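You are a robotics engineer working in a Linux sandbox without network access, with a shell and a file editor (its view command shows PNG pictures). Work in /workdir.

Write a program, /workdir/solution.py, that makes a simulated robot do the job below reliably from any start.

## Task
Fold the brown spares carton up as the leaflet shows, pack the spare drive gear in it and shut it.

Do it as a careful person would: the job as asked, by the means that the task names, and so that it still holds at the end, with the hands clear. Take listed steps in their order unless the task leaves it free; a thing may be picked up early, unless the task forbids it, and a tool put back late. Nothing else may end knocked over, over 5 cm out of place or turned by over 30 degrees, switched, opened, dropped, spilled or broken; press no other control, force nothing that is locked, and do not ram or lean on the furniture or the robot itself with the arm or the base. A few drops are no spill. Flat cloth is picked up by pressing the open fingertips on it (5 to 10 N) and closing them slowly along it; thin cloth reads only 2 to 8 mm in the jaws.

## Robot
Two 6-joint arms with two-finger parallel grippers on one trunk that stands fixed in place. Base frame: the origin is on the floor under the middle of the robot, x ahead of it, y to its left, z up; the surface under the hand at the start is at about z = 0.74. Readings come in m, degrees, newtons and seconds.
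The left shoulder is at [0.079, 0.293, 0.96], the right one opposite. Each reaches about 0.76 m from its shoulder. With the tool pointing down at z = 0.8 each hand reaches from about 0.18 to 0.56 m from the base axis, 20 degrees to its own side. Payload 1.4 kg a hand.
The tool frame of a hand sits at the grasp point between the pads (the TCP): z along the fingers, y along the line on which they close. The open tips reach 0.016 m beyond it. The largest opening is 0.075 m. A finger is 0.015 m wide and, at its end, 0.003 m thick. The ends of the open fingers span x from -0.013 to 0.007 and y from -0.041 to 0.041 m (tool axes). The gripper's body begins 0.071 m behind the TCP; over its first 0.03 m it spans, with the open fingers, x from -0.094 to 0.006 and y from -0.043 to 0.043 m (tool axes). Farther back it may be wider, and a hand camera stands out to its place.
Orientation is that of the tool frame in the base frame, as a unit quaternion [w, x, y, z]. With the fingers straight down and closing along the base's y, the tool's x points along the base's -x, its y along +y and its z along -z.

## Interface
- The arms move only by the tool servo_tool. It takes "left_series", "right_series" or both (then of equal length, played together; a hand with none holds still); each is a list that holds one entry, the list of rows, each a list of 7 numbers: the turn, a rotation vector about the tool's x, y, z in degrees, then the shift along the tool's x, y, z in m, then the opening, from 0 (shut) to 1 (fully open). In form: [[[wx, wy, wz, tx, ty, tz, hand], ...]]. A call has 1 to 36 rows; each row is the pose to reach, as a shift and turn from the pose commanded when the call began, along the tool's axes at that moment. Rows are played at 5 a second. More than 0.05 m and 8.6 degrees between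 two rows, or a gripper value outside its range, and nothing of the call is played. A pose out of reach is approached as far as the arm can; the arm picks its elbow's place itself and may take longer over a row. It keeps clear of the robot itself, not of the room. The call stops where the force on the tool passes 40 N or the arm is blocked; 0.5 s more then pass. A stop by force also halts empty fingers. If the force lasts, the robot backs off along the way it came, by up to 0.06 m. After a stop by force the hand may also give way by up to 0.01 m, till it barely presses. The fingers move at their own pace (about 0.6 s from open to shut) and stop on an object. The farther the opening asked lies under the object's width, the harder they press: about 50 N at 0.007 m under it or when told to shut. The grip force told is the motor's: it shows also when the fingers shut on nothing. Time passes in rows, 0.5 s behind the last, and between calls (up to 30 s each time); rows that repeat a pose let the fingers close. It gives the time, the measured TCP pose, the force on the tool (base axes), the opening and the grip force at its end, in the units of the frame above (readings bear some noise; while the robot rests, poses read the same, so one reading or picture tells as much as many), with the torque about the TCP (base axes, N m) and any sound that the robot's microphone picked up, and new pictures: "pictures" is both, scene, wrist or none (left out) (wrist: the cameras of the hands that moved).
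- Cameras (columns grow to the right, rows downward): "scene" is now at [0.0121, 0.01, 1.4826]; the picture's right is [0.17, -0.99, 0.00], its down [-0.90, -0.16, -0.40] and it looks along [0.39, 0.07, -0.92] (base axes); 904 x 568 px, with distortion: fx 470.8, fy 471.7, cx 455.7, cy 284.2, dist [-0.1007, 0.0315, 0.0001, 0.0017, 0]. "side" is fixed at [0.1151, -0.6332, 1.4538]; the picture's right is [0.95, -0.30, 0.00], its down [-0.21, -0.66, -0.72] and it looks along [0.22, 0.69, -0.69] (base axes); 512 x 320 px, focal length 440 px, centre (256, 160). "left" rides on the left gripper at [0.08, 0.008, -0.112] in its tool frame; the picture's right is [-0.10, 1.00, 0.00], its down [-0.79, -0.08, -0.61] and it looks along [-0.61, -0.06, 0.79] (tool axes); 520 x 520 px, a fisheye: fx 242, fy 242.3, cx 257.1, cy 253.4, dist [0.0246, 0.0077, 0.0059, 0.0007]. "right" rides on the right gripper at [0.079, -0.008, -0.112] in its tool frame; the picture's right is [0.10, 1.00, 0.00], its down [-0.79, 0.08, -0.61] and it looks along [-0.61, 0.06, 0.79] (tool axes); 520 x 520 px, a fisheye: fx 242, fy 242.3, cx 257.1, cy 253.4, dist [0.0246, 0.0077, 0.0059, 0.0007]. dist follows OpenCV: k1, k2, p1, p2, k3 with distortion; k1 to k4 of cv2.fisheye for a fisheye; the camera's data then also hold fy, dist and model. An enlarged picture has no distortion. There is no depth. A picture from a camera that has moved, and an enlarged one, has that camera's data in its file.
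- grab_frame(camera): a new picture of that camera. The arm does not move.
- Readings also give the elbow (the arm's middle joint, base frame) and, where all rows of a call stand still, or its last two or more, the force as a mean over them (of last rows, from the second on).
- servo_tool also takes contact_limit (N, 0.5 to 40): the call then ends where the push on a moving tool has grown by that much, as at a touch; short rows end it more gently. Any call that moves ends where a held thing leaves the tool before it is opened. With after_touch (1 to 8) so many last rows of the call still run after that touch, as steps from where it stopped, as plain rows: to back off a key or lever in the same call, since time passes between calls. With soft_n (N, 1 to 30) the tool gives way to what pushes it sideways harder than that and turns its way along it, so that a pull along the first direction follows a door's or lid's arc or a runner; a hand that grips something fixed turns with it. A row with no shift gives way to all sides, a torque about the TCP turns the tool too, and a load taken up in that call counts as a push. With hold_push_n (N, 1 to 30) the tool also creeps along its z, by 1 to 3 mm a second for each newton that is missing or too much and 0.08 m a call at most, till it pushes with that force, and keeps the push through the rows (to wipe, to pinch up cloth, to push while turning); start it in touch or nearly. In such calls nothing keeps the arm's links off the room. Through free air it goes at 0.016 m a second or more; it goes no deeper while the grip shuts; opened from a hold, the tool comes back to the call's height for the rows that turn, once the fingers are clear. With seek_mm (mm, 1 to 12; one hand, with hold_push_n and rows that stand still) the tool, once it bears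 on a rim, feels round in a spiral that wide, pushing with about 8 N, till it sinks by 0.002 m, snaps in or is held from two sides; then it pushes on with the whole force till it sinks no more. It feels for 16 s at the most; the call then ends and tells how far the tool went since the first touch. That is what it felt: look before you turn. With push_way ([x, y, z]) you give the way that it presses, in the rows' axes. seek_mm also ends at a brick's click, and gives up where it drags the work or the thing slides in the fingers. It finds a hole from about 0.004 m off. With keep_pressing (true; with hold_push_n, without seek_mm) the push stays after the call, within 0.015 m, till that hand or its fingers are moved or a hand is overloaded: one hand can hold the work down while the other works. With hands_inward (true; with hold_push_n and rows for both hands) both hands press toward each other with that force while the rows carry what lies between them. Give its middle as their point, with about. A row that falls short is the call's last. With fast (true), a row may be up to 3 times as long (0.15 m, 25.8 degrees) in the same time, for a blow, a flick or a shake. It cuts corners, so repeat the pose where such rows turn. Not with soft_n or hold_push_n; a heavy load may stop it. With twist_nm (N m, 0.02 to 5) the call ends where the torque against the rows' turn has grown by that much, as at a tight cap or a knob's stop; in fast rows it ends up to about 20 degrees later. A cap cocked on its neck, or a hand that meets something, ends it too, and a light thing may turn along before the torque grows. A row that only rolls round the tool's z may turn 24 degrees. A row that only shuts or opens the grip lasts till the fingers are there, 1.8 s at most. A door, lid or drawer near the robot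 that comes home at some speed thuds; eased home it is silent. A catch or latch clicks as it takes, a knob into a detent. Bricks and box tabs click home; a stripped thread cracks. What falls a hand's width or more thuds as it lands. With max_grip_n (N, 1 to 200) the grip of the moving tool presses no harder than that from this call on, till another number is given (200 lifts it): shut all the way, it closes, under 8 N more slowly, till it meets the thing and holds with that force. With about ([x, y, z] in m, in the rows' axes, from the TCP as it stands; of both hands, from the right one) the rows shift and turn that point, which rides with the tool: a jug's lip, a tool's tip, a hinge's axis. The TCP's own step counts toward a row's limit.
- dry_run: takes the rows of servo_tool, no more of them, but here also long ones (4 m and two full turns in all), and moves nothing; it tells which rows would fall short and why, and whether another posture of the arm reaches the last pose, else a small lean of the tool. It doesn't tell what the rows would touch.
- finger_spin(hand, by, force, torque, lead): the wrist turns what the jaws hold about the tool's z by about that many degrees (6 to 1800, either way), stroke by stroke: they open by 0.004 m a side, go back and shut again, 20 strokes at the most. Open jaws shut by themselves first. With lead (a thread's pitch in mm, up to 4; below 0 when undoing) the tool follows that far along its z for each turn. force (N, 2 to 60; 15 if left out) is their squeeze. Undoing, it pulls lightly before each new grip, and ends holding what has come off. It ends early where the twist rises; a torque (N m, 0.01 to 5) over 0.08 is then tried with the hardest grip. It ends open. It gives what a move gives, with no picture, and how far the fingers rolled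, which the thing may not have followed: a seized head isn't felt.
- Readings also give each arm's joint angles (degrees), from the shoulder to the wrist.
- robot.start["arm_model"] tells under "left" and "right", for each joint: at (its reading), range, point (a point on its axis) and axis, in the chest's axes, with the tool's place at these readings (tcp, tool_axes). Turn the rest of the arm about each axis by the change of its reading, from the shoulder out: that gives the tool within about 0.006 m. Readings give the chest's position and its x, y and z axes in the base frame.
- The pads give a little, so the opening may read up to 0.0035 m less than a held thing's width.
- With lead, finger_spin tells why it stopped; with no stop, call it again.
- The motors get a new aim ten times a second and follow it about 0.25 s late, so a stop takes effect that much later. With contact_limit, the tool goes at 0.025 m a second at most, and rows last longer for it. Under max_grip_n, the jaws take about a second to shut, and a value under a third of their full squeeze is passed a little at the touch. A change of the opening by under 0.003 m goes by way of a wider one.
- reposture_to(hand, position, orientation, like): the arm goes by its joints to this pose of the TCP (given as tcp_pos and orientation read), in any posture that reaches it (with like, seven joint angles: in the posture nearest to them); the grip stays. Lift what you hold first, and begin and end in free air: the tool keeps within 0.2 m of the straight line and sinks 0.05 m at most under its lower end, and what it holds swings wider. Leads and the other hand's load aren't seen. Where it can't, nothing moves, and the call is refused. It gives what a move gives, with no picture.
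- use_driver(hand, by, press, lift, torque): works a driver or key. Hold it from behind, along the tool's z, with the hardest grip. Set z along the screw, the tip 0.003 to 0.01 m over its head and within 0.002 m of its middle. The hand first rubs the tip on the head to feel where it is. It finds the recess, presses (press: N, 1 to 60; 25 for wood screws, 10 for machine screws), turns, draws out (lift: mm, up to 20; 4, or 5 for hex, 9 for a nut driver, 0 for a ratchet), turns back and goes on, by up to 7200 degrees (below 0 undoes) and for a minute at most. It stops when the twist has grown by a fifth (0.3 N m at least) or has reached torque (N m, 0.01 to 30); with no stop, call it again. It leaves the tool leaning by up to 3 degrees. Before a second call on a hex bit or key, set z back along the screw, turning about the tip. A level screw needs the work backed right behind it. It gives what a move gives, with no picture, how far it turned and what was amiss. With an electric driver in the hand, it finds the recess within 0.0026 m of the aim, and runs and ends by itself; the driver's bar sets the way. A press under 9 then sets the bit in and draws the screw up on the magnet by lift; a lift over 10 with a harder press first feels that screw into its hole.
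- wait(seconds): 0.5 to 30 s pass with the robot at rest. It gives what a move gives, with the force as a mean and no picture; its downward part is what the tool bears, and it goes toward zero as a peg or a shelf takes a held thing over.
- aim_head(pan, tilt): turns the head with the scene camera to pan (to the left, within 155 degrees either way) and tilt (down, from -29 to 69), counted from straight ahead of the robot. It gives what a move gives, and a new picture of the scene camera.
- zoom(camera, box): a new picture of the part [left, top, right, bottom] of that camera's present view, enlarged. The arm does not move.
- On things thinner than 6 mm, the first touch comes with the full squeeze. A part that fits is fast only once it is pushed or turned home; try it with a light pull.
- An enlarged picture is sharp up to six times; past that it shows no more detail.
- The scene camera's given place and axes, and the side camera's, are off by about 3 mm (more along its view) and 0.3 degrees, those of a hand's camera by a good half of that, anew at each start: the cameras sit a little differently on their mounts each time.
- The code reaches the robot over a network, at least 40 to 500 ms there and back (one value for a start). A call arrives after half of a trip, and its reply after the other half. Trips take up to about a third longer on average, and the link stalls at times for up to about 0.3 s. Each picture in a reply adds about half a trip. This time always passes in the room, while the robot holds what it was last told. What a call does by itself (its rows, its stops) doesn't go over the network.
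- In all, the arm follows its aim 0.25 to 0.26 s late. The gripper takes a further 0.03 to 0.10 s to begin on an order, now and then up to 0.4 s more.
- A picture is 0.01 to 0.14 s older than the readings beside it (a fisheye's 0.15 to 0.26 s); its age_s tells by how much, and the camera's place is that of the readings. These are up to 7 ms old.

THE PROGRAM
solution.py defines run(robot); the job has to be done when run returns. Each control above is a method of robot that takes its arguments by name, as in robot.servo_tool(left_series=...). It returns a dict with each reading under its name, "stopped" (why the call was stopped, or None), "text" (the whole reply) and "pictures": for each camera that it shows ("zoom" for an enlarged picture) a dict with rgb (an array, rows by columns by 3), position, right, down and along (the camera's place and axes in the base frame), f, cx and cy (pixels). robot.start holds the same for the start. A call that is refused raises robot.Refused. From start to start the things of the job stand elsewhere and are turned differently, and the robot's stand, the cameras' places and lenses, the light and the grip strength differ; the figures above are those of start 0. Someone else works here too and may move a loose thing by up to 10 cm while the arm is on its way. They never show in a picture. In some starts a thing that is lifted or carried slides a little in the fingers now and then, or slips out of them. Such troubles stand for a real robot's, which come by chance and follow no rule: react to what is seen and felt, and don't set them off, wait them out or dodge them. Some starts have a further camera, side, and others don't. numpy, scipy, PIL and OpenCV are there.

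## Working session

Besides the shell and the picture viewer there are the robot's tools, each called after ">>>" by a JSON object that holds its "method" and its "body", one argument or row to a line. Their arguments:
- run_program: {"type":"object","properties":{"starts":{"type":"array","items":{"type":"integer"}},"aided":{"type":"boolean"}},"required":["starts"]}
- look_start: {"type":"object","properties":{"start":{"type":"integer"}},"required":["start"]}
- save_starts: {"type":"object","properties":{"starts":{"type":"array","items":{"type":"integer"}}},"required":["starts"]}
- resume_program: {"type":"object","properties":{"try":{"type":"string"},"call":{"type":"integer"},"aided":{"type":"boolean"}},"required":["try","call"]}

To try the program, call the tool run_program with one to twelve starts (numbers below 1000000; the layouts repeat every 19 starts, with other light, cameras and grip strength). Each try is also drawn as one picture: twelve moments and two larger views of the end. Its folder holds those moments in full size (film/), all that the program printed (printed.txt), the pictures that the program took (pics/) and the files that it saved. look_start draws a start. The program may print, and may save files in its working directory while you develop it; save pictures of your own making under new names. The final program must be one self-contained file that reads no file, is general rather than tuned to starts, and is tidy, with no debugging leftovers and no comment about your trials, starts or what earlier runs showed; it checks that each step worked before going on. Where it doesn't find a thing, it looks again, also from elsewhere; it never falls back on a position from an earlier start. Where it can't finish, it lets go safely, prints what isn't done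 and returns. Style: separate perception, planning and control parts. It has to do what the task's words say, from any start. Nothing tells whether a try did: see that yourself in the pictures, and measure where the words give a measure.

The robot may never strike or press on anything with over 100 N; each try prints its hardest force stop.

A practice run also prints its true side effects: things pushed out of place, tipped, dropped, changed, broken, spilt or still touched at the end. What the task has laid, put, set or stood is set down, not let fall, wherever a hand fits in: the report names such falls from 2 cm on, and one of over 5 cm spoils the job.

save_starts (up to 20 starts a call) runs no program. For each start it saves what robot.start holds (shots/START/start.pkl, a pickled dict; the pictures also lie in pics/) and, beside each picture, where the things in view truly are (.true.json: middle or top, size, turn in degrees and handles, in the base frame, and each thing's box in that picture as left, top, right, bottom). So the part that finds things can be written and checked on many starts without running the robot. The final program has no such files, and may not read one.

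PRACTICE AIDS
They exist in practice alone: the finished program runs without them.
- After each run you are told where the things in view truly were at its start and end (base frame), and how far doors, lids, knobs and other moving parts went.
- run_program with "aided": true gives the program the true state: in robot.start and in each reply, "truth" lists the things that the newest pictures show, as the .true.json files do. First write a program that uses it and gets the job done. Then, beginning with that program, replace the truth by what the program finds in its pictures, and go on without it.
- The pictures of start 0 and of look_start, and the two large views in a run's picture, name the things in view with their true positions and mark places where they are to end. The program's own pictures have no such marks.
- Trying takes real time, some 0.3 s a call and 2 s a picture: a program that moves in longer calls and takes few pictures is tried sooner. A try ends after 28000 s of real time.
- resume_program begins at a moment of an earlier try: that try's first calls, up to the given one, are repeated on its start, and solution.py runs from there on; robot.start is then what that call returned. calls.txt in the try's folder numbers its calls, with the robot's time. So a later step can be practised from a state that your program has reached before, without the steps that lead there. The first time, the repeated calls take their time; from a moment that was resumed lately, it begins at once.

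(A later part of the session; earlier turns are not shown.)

```bash
cd /workdir && cat src/c_control.py
```

```text
# =================================================================== control

JOINTS = [0, 1, 3, 4, 5, 6]
STIFFNESS = np.array([250, 330, 330, 20, 14, 10]) * 1e3      # N mm a radian
SINK = .07                                                  # mm a newton, unseen by the motors
USUAL_POSTURE = np.array([0, 15, 115, 50, 90, 0.0])
NO_LOAD = np.zeros(6)
BODY = 172                                                  # a hand stays this far ahead

# Where a hand is to be, how wide it is open, what force and torque it is to put on
# what it touches, and the fewest rows in which it gets there.
Aim = namedtuple('Aim', 'pose width load rows', defaults=(NO_LOAD, 1))


def tool_reading(reading, name):
    w, *vector = reading[name + '_orientation']
    return pose_of(Rotation.from_quat([*vector, w]).as_matrix(),
                   np.multiply(reading[name + '_tcp_pos'], 1e3))


class Arm:
    """One arm: its kinematics, and how its true pose differs from the one that is read.

    The errors are an offset and a gain for each joint, and a shift of the base.
    """

    DOUBT = np.array([1, 1.5, 1.5, 3, 3, 4] + [.015] * 5 + [.003] + [1.5] * 3)
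    SCATTER = np.array([.7] * 3 + [.2] * 3)

    def __init__(self, name, start):
        model = start['arm_model'][name]
        chest = pose_of(np.transpose(start['chest axes']), np.multiply(start['chest position'], 1e3))
        self.name, self.side = name, 1 if name == 'left' else -1
        self.zero, self.limits = np.array(model['at'])[JOINTS], np.array(model['range'])[JOINTS]
        self.points = carried(chest, np.array(model['point'])[JOINTS] * 1e3)
        self.axes = unit(np.array(model['axis'])[JOINTS] @ chest[:3, :3].T)
        axes = Rotation.from_matrix(np.transpose(model['tool_axes'])).as_matrix()
        self.tool = chest @ pose_of(axes, np.multiply(model['tcp'], 1e3))
        self.errors = np.zeros(len(self.DOUBT))
        self.mount = np.linalg.inv(tool_reading(start, name)) @ camera_pose(start['pictures'][name])
        self.drawn_mount, self.brightest = self.mount, start['pictures'][name]['rgb'][..., 1]
        self.accept(start)

    def chain(self, joints):
        """The tool's pose and its Jacobian (mm and radians for each radian)."""
        pose, points, axes = np.eye(4), [], []
        for point, axis, angle in zip(self.points, self.axes, joints - self.zero):
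            points.append(carried(pose, point))
            axes.append(pose[:3, :3] @ axis)
            pose = pose @ turn_about(point, axis * angle)
        pose = pose @ self.tool
        return pose, np.c_[np.cross(axes, pose[:3, 3] - points), axes].T

    def solve(self, pose, joints=None):
        """The joint angles for a pose, near the given ones; None if it is out of reach."""
        if joints is None:
            way = pose[:3, 3] - self.points[0]
            joints = np.r_[self.axes[0, 2] * np.degrees(np.arctan2(way[1], way[0])), USUAL_POSTURE[1:]]
            joints[5] = rotation_vector(self.chain(joints)[0][:3, :3].T @ pose[:3, :3]) @ (
                self.tool[:3, :3].T @ self.axes[5])
        weight = np.array([1, 1, 1, 200, 200, 200])
        for _ in range(40):
            reached, jacobian = self.chain(joints)
            miss = difference(pose, reached)
            miss = np.r_[miss[:3], np.radians(miss[3:])] * weight
            if np.linalg.norm(miss) < .02:
                return np.r_[joints[:5], wrapped(joints[5])]
            jacobian = jacobian * weight[:, None]
            step = np.degrees(np.linalg.solve(jacobian.T @ jacobian + 10 * np.eye(6), jacobian.T @ miss))
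            joints = joints + step * min(1, 20 / np.abs(step).max())
        return None

    def margin(self, joints):
        if joints is None:
            return -np.inf
        return np.minimum(joints - self.limits[:, 0], self.limits[:, 1] - joints).min()

    def bias(self, joints, errors=None):
        errors = self.errors if errors is None else errors
        return errors[:6] + errors[6:12] * (joints - USUAL_POSTURE)

    def true_pose(self, joints, errors=None):
        errors = self.errors if errors is None else errors
        pose = self.chain(joints + self.bias(joints, errors))[0]
        return nudged(pose, np.r_[errors[12:], 0, 0, 0])

    def joints_for(self, aim, near=None):
        """The joint angles to command so that the soft arm truly is at the aim, with its load."""
        joints = self.solve(nudged(aim.pose, np.r_[-self.errors[12:], 0, 0, 0]), near)
        if joints is None:
            return None
        give = np.degrees(self.chain(joints)[1].T @ aim.load / STIFFNESS)
        return joints - self.bias(joints - self.bias(joints)) + give

    def read(self, reading):
        rough = np.array(reading[self.name + '_joint angles'])[JOINTS]
        exact = self.solve(tool_reading(reading, self.name), rough)
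        self.joints = rough if exact is None else exact
        self.width = reading[self.name + '_width'] * 1e3
        self.felt = np.array(reading[self.name + '_force'])

    def accept(self, reading):
        """Take the pose that is read as the one commanded."""
        self.read(reading)
        self.commanded = self.joints
        self.aim = Aim(self.pose, min(self.width, OPEN))

    @property
    def pose(self):
        return self.true_pose(self.joints)

    def is_at(self, aim):
        return np.abs(difference(aim.pose, self.aim.pose)).max() < 1

    def correct(self, shift):
        """Take in that the hand truly is this far from where it was thought to be."""
        self.errors[12:] += shift
        self.aim = self.aim._replace(pose=nudged(self.aim.pose, np.r_[shift, 0, 0, 0]))

    def line_to(self, aims, stride, twist):
        """Rows (joints, width) along straight lines through the aims."""
        rows, last, joints = [], self.aim, self.commanded
        for aim in aims:
            step = difference(aim.pose, last.pose)
            count = int(np.ceil(max(np.linalg.norm(step[:3]) / stride,
                                    np.linalg.norm(step[3:]) / twist, aim.rows) - 1e-6))
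            for share in np.arange(1, count + 1) / count:
                between = Aim(nudged(last.pose, step * share), aim.width,
                              last.load + (aim.load - last.load) * share)
                joints = self.joints_for(between, joints)
                if self.margin(joints) < 0:
                    raise Trouble(f'the {self.name} hand cannot reach where it is needed')
                rows.append((joints, aim.width))
            last = aim
        return rows

    def swing_to(self, aim):
        """Rows that take the joints straight to an aim, bowed out where the robot's body is near."""
        goal = self.joints_for(aim)
        if self.margin(goal) < 0:
            raise Trouble(f'the {self.name} hand cannot reach where it is needed')
        path = np.linspace(self.commanded, goal, 9)
        lacks = np.array([BODY + 12 - self.nearest(joints, aim.width) for joints in path])
        lacks -= np.linspace(max(lacks[0], 0), max(lacks[-1], 0), 9)
        if lacks.max() < 1:
            return [(goal, aim.width)]
        path = [self.solve(nudged(self.chain(joints)[0], np.r_[X * max(lack, 0), 0, 0, 0]), joints)
                for joints, lack in zip(path[1:], lacks[1:])]
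        return [(joints, aim.width) for joints in path if joints is not None]

    def nearest(self, joints, width):
        """How near the hand comes to the robot's axis, straight ahead of it."""
        hand = [(x, y * (width / 2 + 26), -57) for x in (-70, 6) for y in (1, -1)]
        hand += [(x, y, -85) for x in (-94, 6) for y in (-43, 43)] + [(95, 0, -115)]
        return carried(self.chain(joints)[0], hand)[:, 0].min()

    def playable(self, rows):
        """The rows as (joints, pose to command, width), split where a step is too long."""
        result, joints, pose = [], self.commanded, self.chain(self.commanded)[0]
        for goal, width in rows:
            count = 1
            while True:
                path = [joints + (goal - joints) * (i + 1) / count for i in range(count)]
                poses = [self.chain(between)[0] for between in path]
                steps = np.array([difference(b, a) for a, b in zip([pose] + poses, poses)])
                excess = max(np.linalg.norm(steps[:, :3], axis=1).max() / 48,
                             np.linalg.norm(steps[:, 3:], axis=1).max() / 8.3)
                if excess < 1:
                    break
                count = max(count + 1, int(count * excess))
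            result += [(q, p, width) for q, p in zip(path, poses)]
            joints, pose = goal, poses[-1]
        return result

    def series(self, track):
        """As many rows of a track as fit in one call, in the robot's own form."""
        back, rows = np.linalg.inv(self.chain(self.commanded)[0]), []
        for _, pose, width in track:
            step = difference(back @ pose, np.eye(4))
            if np.linalg.norm(step[3:]) > 160:
                break
            rows.append(np.r_[step[3:], step[:3] / 1e3, np.clip(width / OPEN, 0, 1)].tolist())
        return rows


class Head:
    """The scene camera and the error of its given pose."""

    DOUBT = np.array([4.0] * 3 + [.35] * 3)
    SCATTER = np.array([.3] * 3 + [.02] * 3)
    mount = np.eye(4)

    def __init__(self):
        self.errors = np.zeros(6)

    def true_pose(self, given, errors=None):
        return nudged(given, self.errors if errors is None else errors)


# What an observer read, where its camera truly was in the carton's axes, how sure
# that is, and which of the carton's resting places it belongs to.
Sighting = namedtuple('Sighting', 'observer reading camera weight epoch')


def calibrate(observers, sightings, places):
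    """Find the observers' errors and the carton's places that explain the sightings best."""
    ends = np.cumsum([len(observer.DOUBT) for observer in observers])
    doubt = np.concatenate([observer.DOUBT for observer in observers] + [(20, 20, 5)] * len(places))
    base = np.r_[np.zeros(ends[-1]), np.ravel(places)]

    def misses(scaled):
        *errors, moved = np.split(base + scaled * doubt, ends)
        result = [scaled]
        for seen in sightings:
            camera = Carton(moved.reshape(-1, 3)[seen.epoch]).pose @ seen.camera
            believed = seen.observer.true_pose(seen.reading, errors[observers.index(seen.observer)])
            result.append(seen.weight @ difference(camera @ np.linalg.inv(seen.observer.mount), believed))
        return np.concatenate(result)

    start = np.r_[np.concatenate([o.errors / o.DOUBT for o in observers]), np.zeros(3 * len(places))]
    best = least_squares(misses, start, loss='soft_l1', f_scale=2.5, max_nfev=7)
    *errors, moved = np.split(base + best.x * doubt, ends)
    for observer, found in zip(observers, errors):
        observer.errors = found
    say('misses', np.abs(best.fun[len(doubt):].reshape(-1, 6)).max(1))
    return list(moved.reshape(-1, 3))


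class Rig:
    """The two arms and the cameras, moved and read in true coordinates."""

    def __init__(self, robot):
        self.robot, self.reading, self.clicks = robot, robot.start, 0
        self.left, self.right = (Arm(name, robot.start) for name in ('left', 'right'))
        self.arms, self.head = (self.left, self.right), Head()
        self.scene = robot.start['pictures']['scene']

    def note(self, reading):
        self.reading = reading
        self.clicks += sum(line.count('click') for line in reading['text'].splitlines() if 'heard' in line)
        for arm in self.arms:
            arm.read(reading)

    def wait(self, seconds):
        self.note(self.robot.wait(seconds=seconds))

    def play(self, rows, aims, settle=0, **options):
        tracks = {arm: arm.playable(track) for arm, track in rows.items()}
        length = max(map(len, tracks.values())) + settle
        tracks = {arm: track + track[-1:] * (length - len(track)) for arm, track in tracks.items()}
        done = 0
        while done < length:
            series = {arm: arm.series(track[done:done + 36]) for arm, track in tracks.items()}
            count = min(map(len, series.values()))
            done += count
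            asked = {key: value for key, value in options.items() if key != 'pictures' or done == length}
            try:
                self.note(self.robot.servo_tool(
                    **{arm.name + '_series': rows[:count] for arm, rows in series.items()}, **asked))
            except self.robot.Refused as refusal:
                raise Trouble(f'a move was refused ({refusal})') from refusal
            if self.reading['stopped'] or 'short by' in self.reading['text']:
                self.cut_short(tracks)
            for arm, track in tracks.items():
                arm.commanded = track[done - 1][0]
                arm.aim = aims[arm] if done == length else Aim(arm.true_pose(arm.commanded), track[done - 1][2])

    def cut_short(self, moving):
        """A stop makes both hands rest where they are: take that in, and tell what happened."""
        stop = self.reading['stopped']
        for arm in self.arms if stop else moving:
            arm.accept(self.reading)
        if 'left the tool' in str(stop):
            raise Slipped('a thing slipped out of the fingers')
        raise Trouble('a move was cut short')

    def move(self, paths, stride=30, twist=7.5, **options):
        """Take each hand along straight lines through its aims."""
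        self.play({arm: arm.line_to(aims, stride, twist) for arm, aims in paths.items()},
                  {arm: aims[-1] for arm, aims in paths.items()}, **options)

    def swing(self, aims, **options):
        """Take each hand to its aim by its joints, through free air."""
        self.play({arm: arm.swing_to(aim) for arm, aim in aims.items()}, aims, **options)

    def work(self, arm, aims):
        """Go through the aims one by one, also where card slides out from between the fingers."""
        other = self.right if arm is self.left else self.left
        hold = other.aim._replace(rows=3)
        for aim in aims:
            try:
                self.move({arm: [aim]})
            except Slipped:
                self.move({other: [hold]})
                self.move({arm: [aim]})

    def park(self, arms=None):
        aims = {arm: parking(arm) for arm in arms or self.arms if not arm.is_at(parking(arm))}
        if aims:
            self.swing(aims, settle=1)

    def withdraw(self, arm, height=85):
        rest = raised(arm.aim, 2)._replace(rows=2)
        self.move({arm: [rest, drawn_back(rest, height)]})

    def lower(self, arm):
        """Bring what a hand holds down until it rests on something."""
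        depth = arm.pose[2, 3] - TABLE - 30
        with suppress(Trouble):
            self.move({arm: [raised(arm.aim, -depth, 0)]}, stride=5, contact_limit=10)

    def let_go(self):
        """Open both hands a little and draw them back, whatever they were at."""
        for arm in sorted(self.arms, key=lambda arm: np.abs(arm.aim.load).sum()):
            here = Aim(arm.pose, min(arm.width + 18, OPEN), rows=4)
            if not arm.is_at(parking(arm)):
                for away in (drawn_back(here, 80), raised(here, 70), drawn_back(here, 40), here):
                    with suppress(Trouble):
                        self.move({arm: [raised(here, 1)._replace(rows=4), away]})
                        break

    def feel_for(self, aims):
        """Lower fingertips to aims that lie on a surface, and take its height as they find it."""
        self.move({arm: [raised(aim, 7)] for arm, aim in aims.items()})
        free = {arm: arm.felt[2] for arm in aims}
        seeking = list(aims)
        for depth in (2.5, 5.5, 8.5, 12):
            self.move({arm: [raised(aims[arm], -depth)] for arm in seeking}, stride=6)
            for arm in list(seeking):
                push = arm.felt[2] - free[arm]
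                above = lowest_tip(arm.pose, arm.width)[2] - lowest_tip(aims[arm].pose, aims[arm].width)[2]
                if push > 3 and above > 1 - depth:
                    arm.correct(-Z * (above + SINK * push))
                    say('touch', arm.name, round(above + SINK * push, 1), round(push, 1))
                    seeking.remove(arm)
            if not seeking:
                return
        raise Trouble('the table is not where it was seen')

    def hand_view(self, arm, doubt=(1.0, .25)):
        """The picture of a hand's camera that came with the last move."""
        picture = self.reading['pictures'][arm.name]
        return View(picture, arm.pose @ arm.mount, arm.pose[:3, 3], doubt)

    def scene_view(self, picture, doubt=(.5, .05)):
        pose = self.head.true_pose(camera_pose(picture))
        return View(picture, pose, pose[:3, 3], doubt)

    def turn_head(self, pan):
        self.scene = self.robot.aim_head(pan=pan, tilt=66)['pictures']['scene']

    def look(self):
        self.scene = self.robot.grab_frame(camera='scene')['pictures']['scene']
        return self.scene_view(self.scene)

    def look_closely(self, point, span):
        """An enlarged picture of the scene camera, about span wide around a point."""
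        view = self.scene_view(self.scene)
        size = np.array(view.red.shape[::-1])
        half = size / size[0] * span / 2 * view.focal[0] / np.linalg.norm(point - view.pose[:3, 3])
        middle = np.clip(view.project(point), half, size - half)
        box = [int(v) for v in np.r_[middle - half, middle + half]]
        return self.scene_view(self.robot.zoom(camera='scene', box=box)['pictures']['zoom'])

    def seek(self, finder, what):
        """What the finder makes out in the scene; the head looks to both sides if need be."""
        for pan in (0, 30, -30):
            if pan:
                self.turn_head(pan)
            found = finder(self.look())
            if pan:
                self.turn_head(0)
            if found is not None:
                return found
        raise Trouble(f'{what} is not to be seen')

    def check_mount(self, arm):
        """Correct the place of a hand's camera with a picture taken with the fingers open."""
        picture = self.reading['pictures'][arm.name]
        arm.brightest = np.maximum(arm.brightest, picture['rgb'][..., 1])
        shift = camera_shift(View(picture, arm.drawn_mount, None, (0, 0)), arm.brightest.astype('f'))
        arm.mount = nudged(arm.drawn_mount, np.r_[shift, 0, 0, 0])
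```

```bash
cd /workdir && cat src/d_planning.py
```

```text
# ================================================================== planning

TIP = 15.5
FRONT_CREASES = ['front wall', 'wall top', 'inner wall']
LID_CREASES = ['back wall', 'lid', 'flap', ('wing', 1), ('wing', -1)]


def attitude(camera, lean=(0, 0)):
    """A hand's axes: its camera towards this bearing, its wrist leaning so far to x and y."""
    up = unit(np.r_[np.tan(np.radians(lean)), 1])
    axis = np.cross(Z, up)
    tilt = np.degrees(np.arccos(up[2])) / max(np.linalg.norm(axis), 1e-9)
    return rotation(axis * tilt) @ rotation(Z * camera) @ np.diag([1.0, -1, -1])


def looking(eye, target, bearing):
    """The pose of a camera at eye that looks at target, the picture's top towards bearing."""
    along = unit(target - eye)
    right = unit(np.cross(along, np.r_[cos_sin(bearing), 0]))
    return pose_of(np.c_[right, np.cross(along, right), along], eye)


class Site:
    """The carton's axes as the plans use them: x always towards the robot.

    With the lid on the robot's left these are mirrored, and the arms swap parts.
    """

    def __init__(self, carton):
        self.near = 1 if cos_sin(carton.place[2])[0] < 0 else -1
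        self.pose = carton.pose @ np.diag([self.near, 1, 1, 1])

    def named(self, name):
        """The carton's name for a panel that is named by its side in the site."""
        return name if isinstance(name, str) else (name[0], name[1] * self.near)

    def hand(self, pose):
        return self.pose @ pose @ np.diag([1, self.near, 1, 1])

    def aim(self, tip, axes, width, finger=None, force=(0, 0, 0), rows=1):
        """The aim that has a fingertip's lowest pad corner at tip.

        finger says to which side that finger lies; without it tip is between the two.
        """
        side = 0 if finger is None else np.sign(axes[:, 1] @ finger)
        corner = .5 - 5 * np.clip(axes[2, 0] / .1, -1, 1)
        pose = self.hand(pose_of(axes, tip - axes @ (corner, side * width / 2, TIP)))
        force = self.pose[:3, :3] @ force
        return Aim(pose, width, np.r_[force, np.cross(carried(self.pose, tip) - pose[:3, 3], force)], rows)

    def local(self, point):
        return carried(np.linalg.inv(self.pose), point)


def panel_pose(name, folds):
    """Where a panel is in the site's axes with these creases folded."""
    return Carton((0, 0, 0), {**dict.fromkeys(PANELS, 0), **folds}).panel_poses(np.eye(4))[name]


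def raised(aim, height, width=None):
    return Aim(nudged(aim.pose, np.r_[Z * height, 0, 0, 0]), aim.width if width is None else width)


def drawn_back(aim, height):
    """The aim raised by this height, leaning half as far as the hand does."""
    way = Z - aim.pose[:3, 2]
    return Aim(nudged(aim.pose, np.r_[way * height / way[2], 0, 0, 0]), aim.width)


def lowest_tip(pose, width):
    corners = [(x, y * (width / 2 + thick), TIP) for x in (-4.5, 5.5) for y in (1, -1) for thick in (0, 2)]
    corners = carried(pose, corners)
    return corners[corners[:, 2].argmin()]


def parking(arm):
    axes = attitude(180 + 45 * arm.side, (0, 0))
    return Aim(pose_of(axes, (270, 430 * arm.side, TABLE + 170)), OPEN)


def towards_base(arm, point):
    way = arm.points[0] - point
    return np.degrees(np.arctan2(way[1], way[0]))


def hovering_aim(arm, place, turn, least_lean):
    """The most upright open hand at this place, leaning towards its base as far as needed."""
    bearing = towards_base(arm, place)
    for lean in np.arange(least_lean, 46, 5):
        aim = Aim(pose_of(attitude(bearing + turn, lean * np.array(cos_sin(bearing))), place), OPEN)
        if is_possible(arm, aim):
            return aim
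    return None


def is_possible(arm, aim):
    """Whether the arm reaches the aim at ease and clear of the robot's body."""
    joints = arm.joints_for(aim)
    return arm.margin(joints) > 5 and joints[2] > 30 and arm.nearest(joints, aim.width) > BODY


def first_postures(carton, arms):
    """Two postures in which the hands' cameras see the blank, wherever it lies."""
    middle = carried(carton.pose, Y * 50)
    postures = []
    for turn, lean in ((70, 0), (-70, 15)):
        aims = {}
        for arm in arms:
            for away in range(140, 400, 40):
                tip = np.array([np.clip(middle[0], 300, 350), middle[1] + arm.side * away, TABLE + 120])
                aims[arm] = hovering_aim(arm, tip, turn * arm.side, lean)
                if aims[arm]:
                    break
        postures.append({arm: aim for arm, aim in aims.items() if aim})
    return postures


def work_postures(site, front, back):
    """Postures over the blank that are like those in which the hands will fold it."""
    return [{back: site.aim((x, y + 30, 90), attitude(camera - 15, lean), OPEN),
             front: site.aim((x, -y, 90), attitude(15 - camera, np.multiply(lean, (1, -1))), OPEN)}
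            for x, y, camera, lean in ((-30, 120, 145, (-10, 10)), (0, 130, 90, (0, 0)), (30, 110, 0, (5, 20)),
                                       (-60, 100, 90, (-12, 25)), (20, 120, -40, (-15, 15)))]


# Places on the blank's front and back edges that two hands can take it between.
GRIP_EDGES = [((0, -175.5), (0, 275.3))] + [
    pair for s in (1, -1) for pair in (((s * 103, -117.3), (s * 103, 117.3)),
                                       ((s * 50, -178.3), (s * -45, 275.3)))]


def edge_grip(place, edges, end, stance, gap=0.0, force=(0, 0, 0)):
    """The aim that has a pad at the blank's front (end -1) or back (end 1) edge."""
    x, y = edges[end > 0]
    camera, lean_x, lean_y = stance
    return Site(Carton(place)).aim((x, y + end * gap, 0), attitude(camera, (lean_x, end * lean_y)),
                                   45, end * Y, force)


def slide_plan(place, goal, arms, choices):
    """How to slide the blank to the goal, or as far as can be: its places, the edges, the stances."""
    step = np.r_[goal[:2] - place[:2], wrapped(goal[2] - place[2])]
    leans = ((0, 10), (-12, 10), (-22, 10), (10, 15), (20, 20), (32, 25))

    def stances(places, edges, end):
        for camera in (0, 180):
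            ends = [next(((camera, *lean) for lean in leans
                          if is_possible(arms[end], edge_grip(at, edges, end, (camera, *lean)))), None)
                    for at in (places[0], places[-1])]
            if all(ends):
                return np.linspace(*ends, len(places))
        return None

    for share in (1, .6, .3):
        count = 2 + int(share * (np.linalg.norm(step[:2]) + 4 * abs(step[2])) / 45)
        places = np.linspace(place, place + step * share, count)
        for edges in choices:
            chosen = {end: stances(places, edges, end) for end in arms}
            if all(stance is not None for stance in chosen.values()):
                return places, edges, chosen
    raise Trouble('the blank lies where the hands cannot take it')


class Hinge:
    """A place along a crease, in the site's axes, for fingers that fold its panel."""

    def __init__(self, point, way, up=Z):
        self.point, self.way, self.up = np.array(point, float), way, up

    def axes(self, angle):
        """The way along the panel and the way that it is folded on, at this angle."""
        cos, sin = cos_sin(angle)
        return cos * self.way + sin * self.up, cos * self.up - sin * self.way

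    def outside(self, angle, radius, clear=0.0):
        along, onward = self.axes(angle)
        return self.point + along * radius - onward * (CARD / 2 + clear)


class Pinch:
    """One hand starts a fold on the table.

    One fingertip presses the card down behind the crease, the other pad takes the
    panel by its edge, and the hand tilts about the first.
    """

    CLEAR = 9
    LEVEL = -3.8
    PRESS = 23

    def __init__(self, site, hinge, span, behind, camera):
        self.site, self.hinge, self.span, self.behind, self.camera = site, hinge, span + behind, behind, camera

    def at(self, tilt, gap, press=0.0, rows=1):
        way = self.hinge.way
        axes = rotation(np.cross(way, Z) * tilt) @ attitude(self.camera)
        heel = self.hinge.point - way * (self.behind + 3) + Z * (CARD / 2 - SINK * press)
        return self.site.aim(heel, axes, gap + 6, -way, -Z * press, rows)._replace(width=gap)

    def touching(self):
        return self.at(-2.4, self.span + self.CLEAR)

    def pressing(self):
        return self.at(self.LEVEL, self.span + self.CLEAR, self.PRESS, 3)

    def shut(self, gap, tilts):
        return [self.at(tilt, gap, self.PRESS)._replace(width=gap - 9) for tilt in tilts]

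    def release(self, tilt, gap):
        return [self.at(tilt, gap + 3, 6, 2), raised(self.at(tilt, gap + self.CLEAR), 3),
                raised(self.at(tilt / 2, OPEN), 14), raised(self.touching(), 85, OPEN)]


class Scoop:
    """The stroke with which one pad takes a half-raised panel by its edge and bends it over."""

    def __init__(self, site, hinge, length, moment, axes, width=40):
        self.site, self.hinge, self.length, self.moment = site, hinge, length, moment
        self.axes, self.width = axes, width

    def at(self, angle, overlap, share=1.0, clear=0.0):
        """The pad reaches so far past the panel's edge; once the panel is upright, its tip bears on it."""
        along, onward = self.hinge.axes(angle)
        if angle < 90:
            tip = self.hinge.outside(angle, self.length) - Z * overlap + self.hinge.way * (clear - overlap / 20)
            force = self.moment / self.length * onward - np.interp(angle, (30, 70), (4, 0)) * along
        else:
            tip = self.hinge.outside(angle, self.length - overlap, clear)
            force = self.moment / (self.length - overlap) * onward
        return self.site.aim(tip, self.axes, self.width, self.hinge.way, share * force)

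    def overlap(self, rest):
        return min(18, self.length * cos_sin(rest)[1] - 3)

    def ready(self, rest):
        return self.at(rest, self.overlap(rest), 0, 10)

    def bend(self, rest, top):
        first = self.overlap(rest)
        angles = np.linspace(rest, top, round((top - rest) / 11))
        return ([self.at(rest, first, .3), self.at(rest, first)]
                + [self.at(angle, np.interp(angle, (55, 85), (first, 18))) for angle in angles])

    def release(self, top):
        path = [self.at(angle, 18, 0) for angle in np.linspace(top - 10, 55, 6)]
        return path + [raised(path[-1], 70)]


class Clamp:
    """A panel's edge between the pads; the hand turns with it and steadies the panel that it hangs on.

    On the flat blank the fingertips are at tip, the wrist lies towards back and the camera towards camera.
    """

    def __init__(self, site, name, folds, tip, back, camera):
        self.site, self.name, self.folds = site, name, folds
        self.back = np.r_[back, 0]
        across = np.cross(Z, self.back)
        across *= np.sign(across[:2] @ camera)
        self.pose = pose_of(np.c_[across, np.cross(across, self.back), -self.back],
                            np.r_[tip, CARD / 2] + self.back * TIP)

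    def at(self, angle, width, out=0.0):
        local = nudged(self.pose, np.r_[self.back * out, 0, 0, 0])
        return Aim(self.site.hand(panel_pose(self.name, {**self.folds, self.name: angle}) @ local), width)

    def turn(self, start, stop):
        return [self.at(angle, 0) for angle in np.linspace(start, stop, 2 + int(abs(stop - start) / 7.4))[1:]]


def ear_clamp(site, s, end, outward):
    """The grip on an ear's top edge, the hand's camera looking out along the ear or back along it."""
    cos, sin = cos_sin(15 if outward else 0)
    return Clamp(site, ('front ear' if end < 0 else 'back ear', s), {('side', s): 88},
                 (s * 109, end * (106 if outward else 101)), (s * cos, end * sin), (0, end if outward else -end))


def wing_clamp(site, s, folds, outward):
    """The grip on a wing's upper edge, the hand's camera looking out along the wing or back along it."""
    cos, sin = cos_sin(10 if s > 0 else 3)
    return Clamp(site, ('wing', s), folds, (s * 107, 192), (s * sin, cos), (s if outward else -s, 0))


def flap_clamp(site, folds):
    cos, sin = cos_sin(28)
    return Clamp(site, 'flap', folds, (20, 253), (sin, cos), (1, 0))


def wall_grip(site, width, height=30.0, lean=0.0):
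    """The grip on the finished front wall, by which the tray is held and moved."""
    return site.aim((10, -58.1, height), attitude(0, (lean, 0)), width)


def hinge_of(name, folds):
    panel = PANELS[name]
    pose = panel_pose(panel.parent, folds)
    return Hinge(carried(pose, Carton.crease(name)[0] + X * 10), pose[:3, :3] @ panel.way, pose[:3, 2])


class Push:
    """Shut fingers push on the outside of the panels at the front (end -1) or at the back (end 1).

    The hand leans outward, so that the back of its upper finger is a ramp for a panel's edge.
    """

    TAPER = 10.5

    def __init__(self, site, end):
        self.site, self.end = site, end

    def at(self, corner, lean, force=(0, 0), width=0, rows=2):
        """The aim that has the outer corner of the upper fingertip there."""
        cos, sin = cos_sin(lean)
        return self.site.aim(corner - 3 * np.array([0, -self.end * cos, sin]), attitude(0, (0, self.end * lean)),
                             width, -self.end * Y, (0, -self.end * force[0], force[1]), rows)

    def under(self, name, folds, length, overlap, lean, push, clear=0.0):
        """The fingers reach so far past the free edge of a panel."""
        hinge, angle = hinge_of(name, folds), folds[name]
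        along, onward = hinge.axes(angle)
        ramp = np.array([0, self.end * cos_sin(lean - self.TAPER)[1], cos_sin(lean - self.TAPER)[0]])
        if ramp @ onward > 0:
            corner = hinge.outside(angle, length) - overlap * ramp
            onward = unit(np.array([0, -self.end * ramp[2], abs(ramp[1])]) + onward / 2)
        else:
            corner = hinge.outside(angle, length - overlap)
        return self.at(corner + self.end * Y * clear, lean, (-self.end * push * onward[1], push * onward[2]))

    def on_face(self, name, folds, radius, lean, push, extra=(0, 0), clear=0.0, width=0):
        """The upper fingertip bears on a panel so far from its crease, with an extra force inward and up."""
        hinge = hinge_of(name, folds)
        force = push * hinge.axes(folds[name])[1]
        return self.at(hinge.outside(folds[name], radius, clear), lean,
                       np.add((-self.end * force[1], force[2]), extra), width)

    def lift(self, wall, name, length, folds, push, flex):
        """Get under the raised last panel and carry it up until the wall stands; the creases flex so much."""
        edge = hinge_of(name, folds).outside(folds[name], length)[2]
        first, start = np.clip((edge - 7.5) / cos_sin(50 - self.TAPER)[0], 5, 14), folds[wall]
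        path = [self.under(name, folds, length, first, 50, 0, 16), self.under(name, folds, length, first, 50, push)]
        for angle in np.linspace(start + 8, 90, 11):
            bent = {other: folds[other] + turn * min(1, (angle - start) / 16) for other, turn in flex.items()}
            path.append(self.under(name, {**folds, **bent, wall: angle}, length,
                                   np.interp(angle, (8, 40), (first, 14)), np.interp(angle, (45, 90), (50, 38)), push))
        return path

    def tip_over(self):
        """With the front wall standing, turn the inner wall in and reach one finger back over the wall."""
        path = [self.under('inner wall', {'front wall': 90, 'inner wall': angle}, 52, 14, lean, 4)
                for angle, lean in ((45, 30), (58, 20), (70, 10), (82, 0))]
        return path + [self.at(np.array([10, -21, 70]), 0, (1.5, -4), width) for width in (12, 24, 36, 48, 60, 64)]

    def draw_in(self, folds):
        """Raise a front wall that has sprung back, by a fingertip on top of its half-turned inner wall."""
        names = FRONT_CREASES
        start = [folds[name] for name in names]
        steps = [dict(zip(names, step)) for step in np.linspace(start, np.maximum(start, (90, 11, 78)), 6)]
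        return ([self.on_face('inner wall', steps[0], 36, 0, 0, clear=10, width=64)]
                + [self.on_face('inner wall', step, 36, 0, 4, (1.5, 0), width=64) for step in steps])

    def roll_down(self, below):
        """The inner finger takes the inner wall down while the outer one keeps the front wall upright."""
        return [self.at(np.array([10, y, z]), 0, force, width) for y, z, width, force in (
            (-20, 58, 60, (1.5, -4)), (-22, 46, 48, (0, -4)), (-27, 36, 36, (0, -4)), (-33, 28, 28, (0, -6)),
            (-40, 22, 20, (0, -4)), (-46, 19, 13, (0, 0)), (-50.2, 18, 8, (0, 0))) if z < below]


class Closing:
    """The lid's way down: the back hand pushes the lid, the front hand steers its flap in."""

    def __init__(self, site, folds):
        self.behind, self.before, self.folds = Push(site, 1), Push(site, -1), folds

    def lid(self, angle, push=0.0, extra=(0, 0), radius=50, lean=40, wall=90, clear=0.0):
        return self.behind.on_face('lid', {'back wall': wall, 'lid': angle}, radius, lean, push, extra, clear)

    def flap(self, lid, angle, push, radius=33, clear=0.0):
        return self.before.on_face('flap', {'back wall': 90, 'lid': lid, 'flap': angle}, radius, 45, push, clear=clear)

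    def wings_in(self):
        """Raise the back wall by the lid, and tip the lid until its wings are between the sides."""
        wall, slack = self.folds['back wall'], self.folds['lid']
        radius = np.interp(slack, (10, 30), (97, 50))
        path = [self.lid(slack, push, (0, 0), radius, 55, wall, clear) for push, clear in ((0, 16), (1.5, 0))]
        path += [self.lid(angle, 175 / radius, (0, 0), radius, lean, rise)
                 for angle, lean, rise in np.linspace((slack + 5, 55, wall), (slack + 6, 45, 90), 7)[1:]]
        path += [self.lid(angle, push, extra, min(reach, radius), lean) for angle, push, extra, reach, lean in (
            (20, 3, (0, 0), 92, 45), (24, 3, (0, 0), 70, 45), (28, 4, (1, 0), 50, 45), (35, 3.8, (1, -1), 50, 40),
            (42, 3.8, (1, -1), 50, 40), (48, 3.8, (1, -1), 50, 40)) if angle > slack + 6]
        return path + [self.lid(54, 3.8, (1, -1)), self.lid(54, 0, (1.2, -4))]

    def to_flap(self):
        return [self.flap(54, self.folds['flap'], 0, clear=clear) for clear in (22, 3)]

    def tuck(self):
        """Paths for the front and the back hand that bend the flap in and lower its edge behind the wall."""
        steps = [(56, self.folds['flap'] + 8, 3, 33, (1.2, -3))]
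        steps += [(56, angle, 5.2, 33, (5.5, -3)) for angle in (87, 99, 110)]
        steps += [(lid, 108, 5.2, radius, (5.5, -4.5)) for lid, radius in ((63, 30), (69, 25), (75, 17))]
        return ([self.flap(*step[:4])._replace(rows=4) for step in steps],
                [self.lid(step[0], 0, step[4])._replace(rows=4) for step in steps])

    def home(self):
        return [self.lid(angle, 0, (2.5, -3.5))._replace(rows=3) for angle in (79, 84, 88)]


def gear_aim(spot, height, bearing, lean, width):
    """The pads on the gear's hub, with the gear's underside so high over the table."""
    axes = attitude(bearing, lean * np.array(cos_sin(bearing)))
    return Aim(pose_of(axes, np.r_[spot, TABLE + height + 28.5] - axes @ (-2, 0, 6)), width)


def carrying_heights(carton, spots):
    """How high the gear must be at each spot for it and the hand to clear the carton."""
    points = np.concatenate([carried(pose, np.c_[side, 0 * side[:, 0]])
                             for name, pose in carton.panel_poses().items()
                             for side in np.linspace(PANELS[name].outline, np.roll(PANELS[name].outline, 1, 0), 12)])
    away = np.linalg.norm(spots[:, None] - points[:, :2], axis=2)
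    return np.maximum((points[:, 2] - TABLE + np.interp(away, (70, 71, 125, 126), (20, -75, -75, -999))).max(1), 14)


def gear_plan(arm, carton, spot, goal):
    """The hand's bearing and lean at the gear, and the path on which it carries the gear over the goal."""
    count = 2 + int(np.linalg.norm(goal - spot) / 20)
    spots = np.linspace(spot, goal, count)
    heights = carrying_heights(carton, spots)
    for lean in range(0, 41, 5):
        for turn in (0, 30, -30, 60, -60):
            bearing = 180 + wrapped(towards_base(arm, np.r_[spot, 0]) + turn - 180)
            path = [gear_aim(*step, lean, 0) for step in zip(spots, heights, np.linspace(bearing, 180, count))]
            ends = [gear_aim(at, height, way, lean, 55) for at, way in ((spot, bearing), (goal, 180)) for height in (0, 90)]
            if all(is_possible(arm, aim) for aim in ends + path[::2]):
                return bearing, lean, path
    raise Trouble('the gear is out of reach')


def is_in_the_way(spot):
    """Whether the gear stands where the carton is folded or the hands work."""
    return spot[0] < np.interp(abs(spot[1]), (150, 195), (505, 465))


def free_spot(view):
    """A bare place on the table, beyond the hands' work, for the gear to wait."""
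    around = np.c_[np.transpose(cos_sin(np.arange(0, 360, 15))), np.zeros(24)] * np.reshape((15, 40, 60), (3, 1, 1))
    spots = np.array([(490, y) for y in (310, 270, 350, 230)], float)
    bare = [sampled(view.table, view.project(around + (*spot, TABLE))).mean() for spot in spots]
    return spots[np.argmax(np.minimum(bare, .95))]
```

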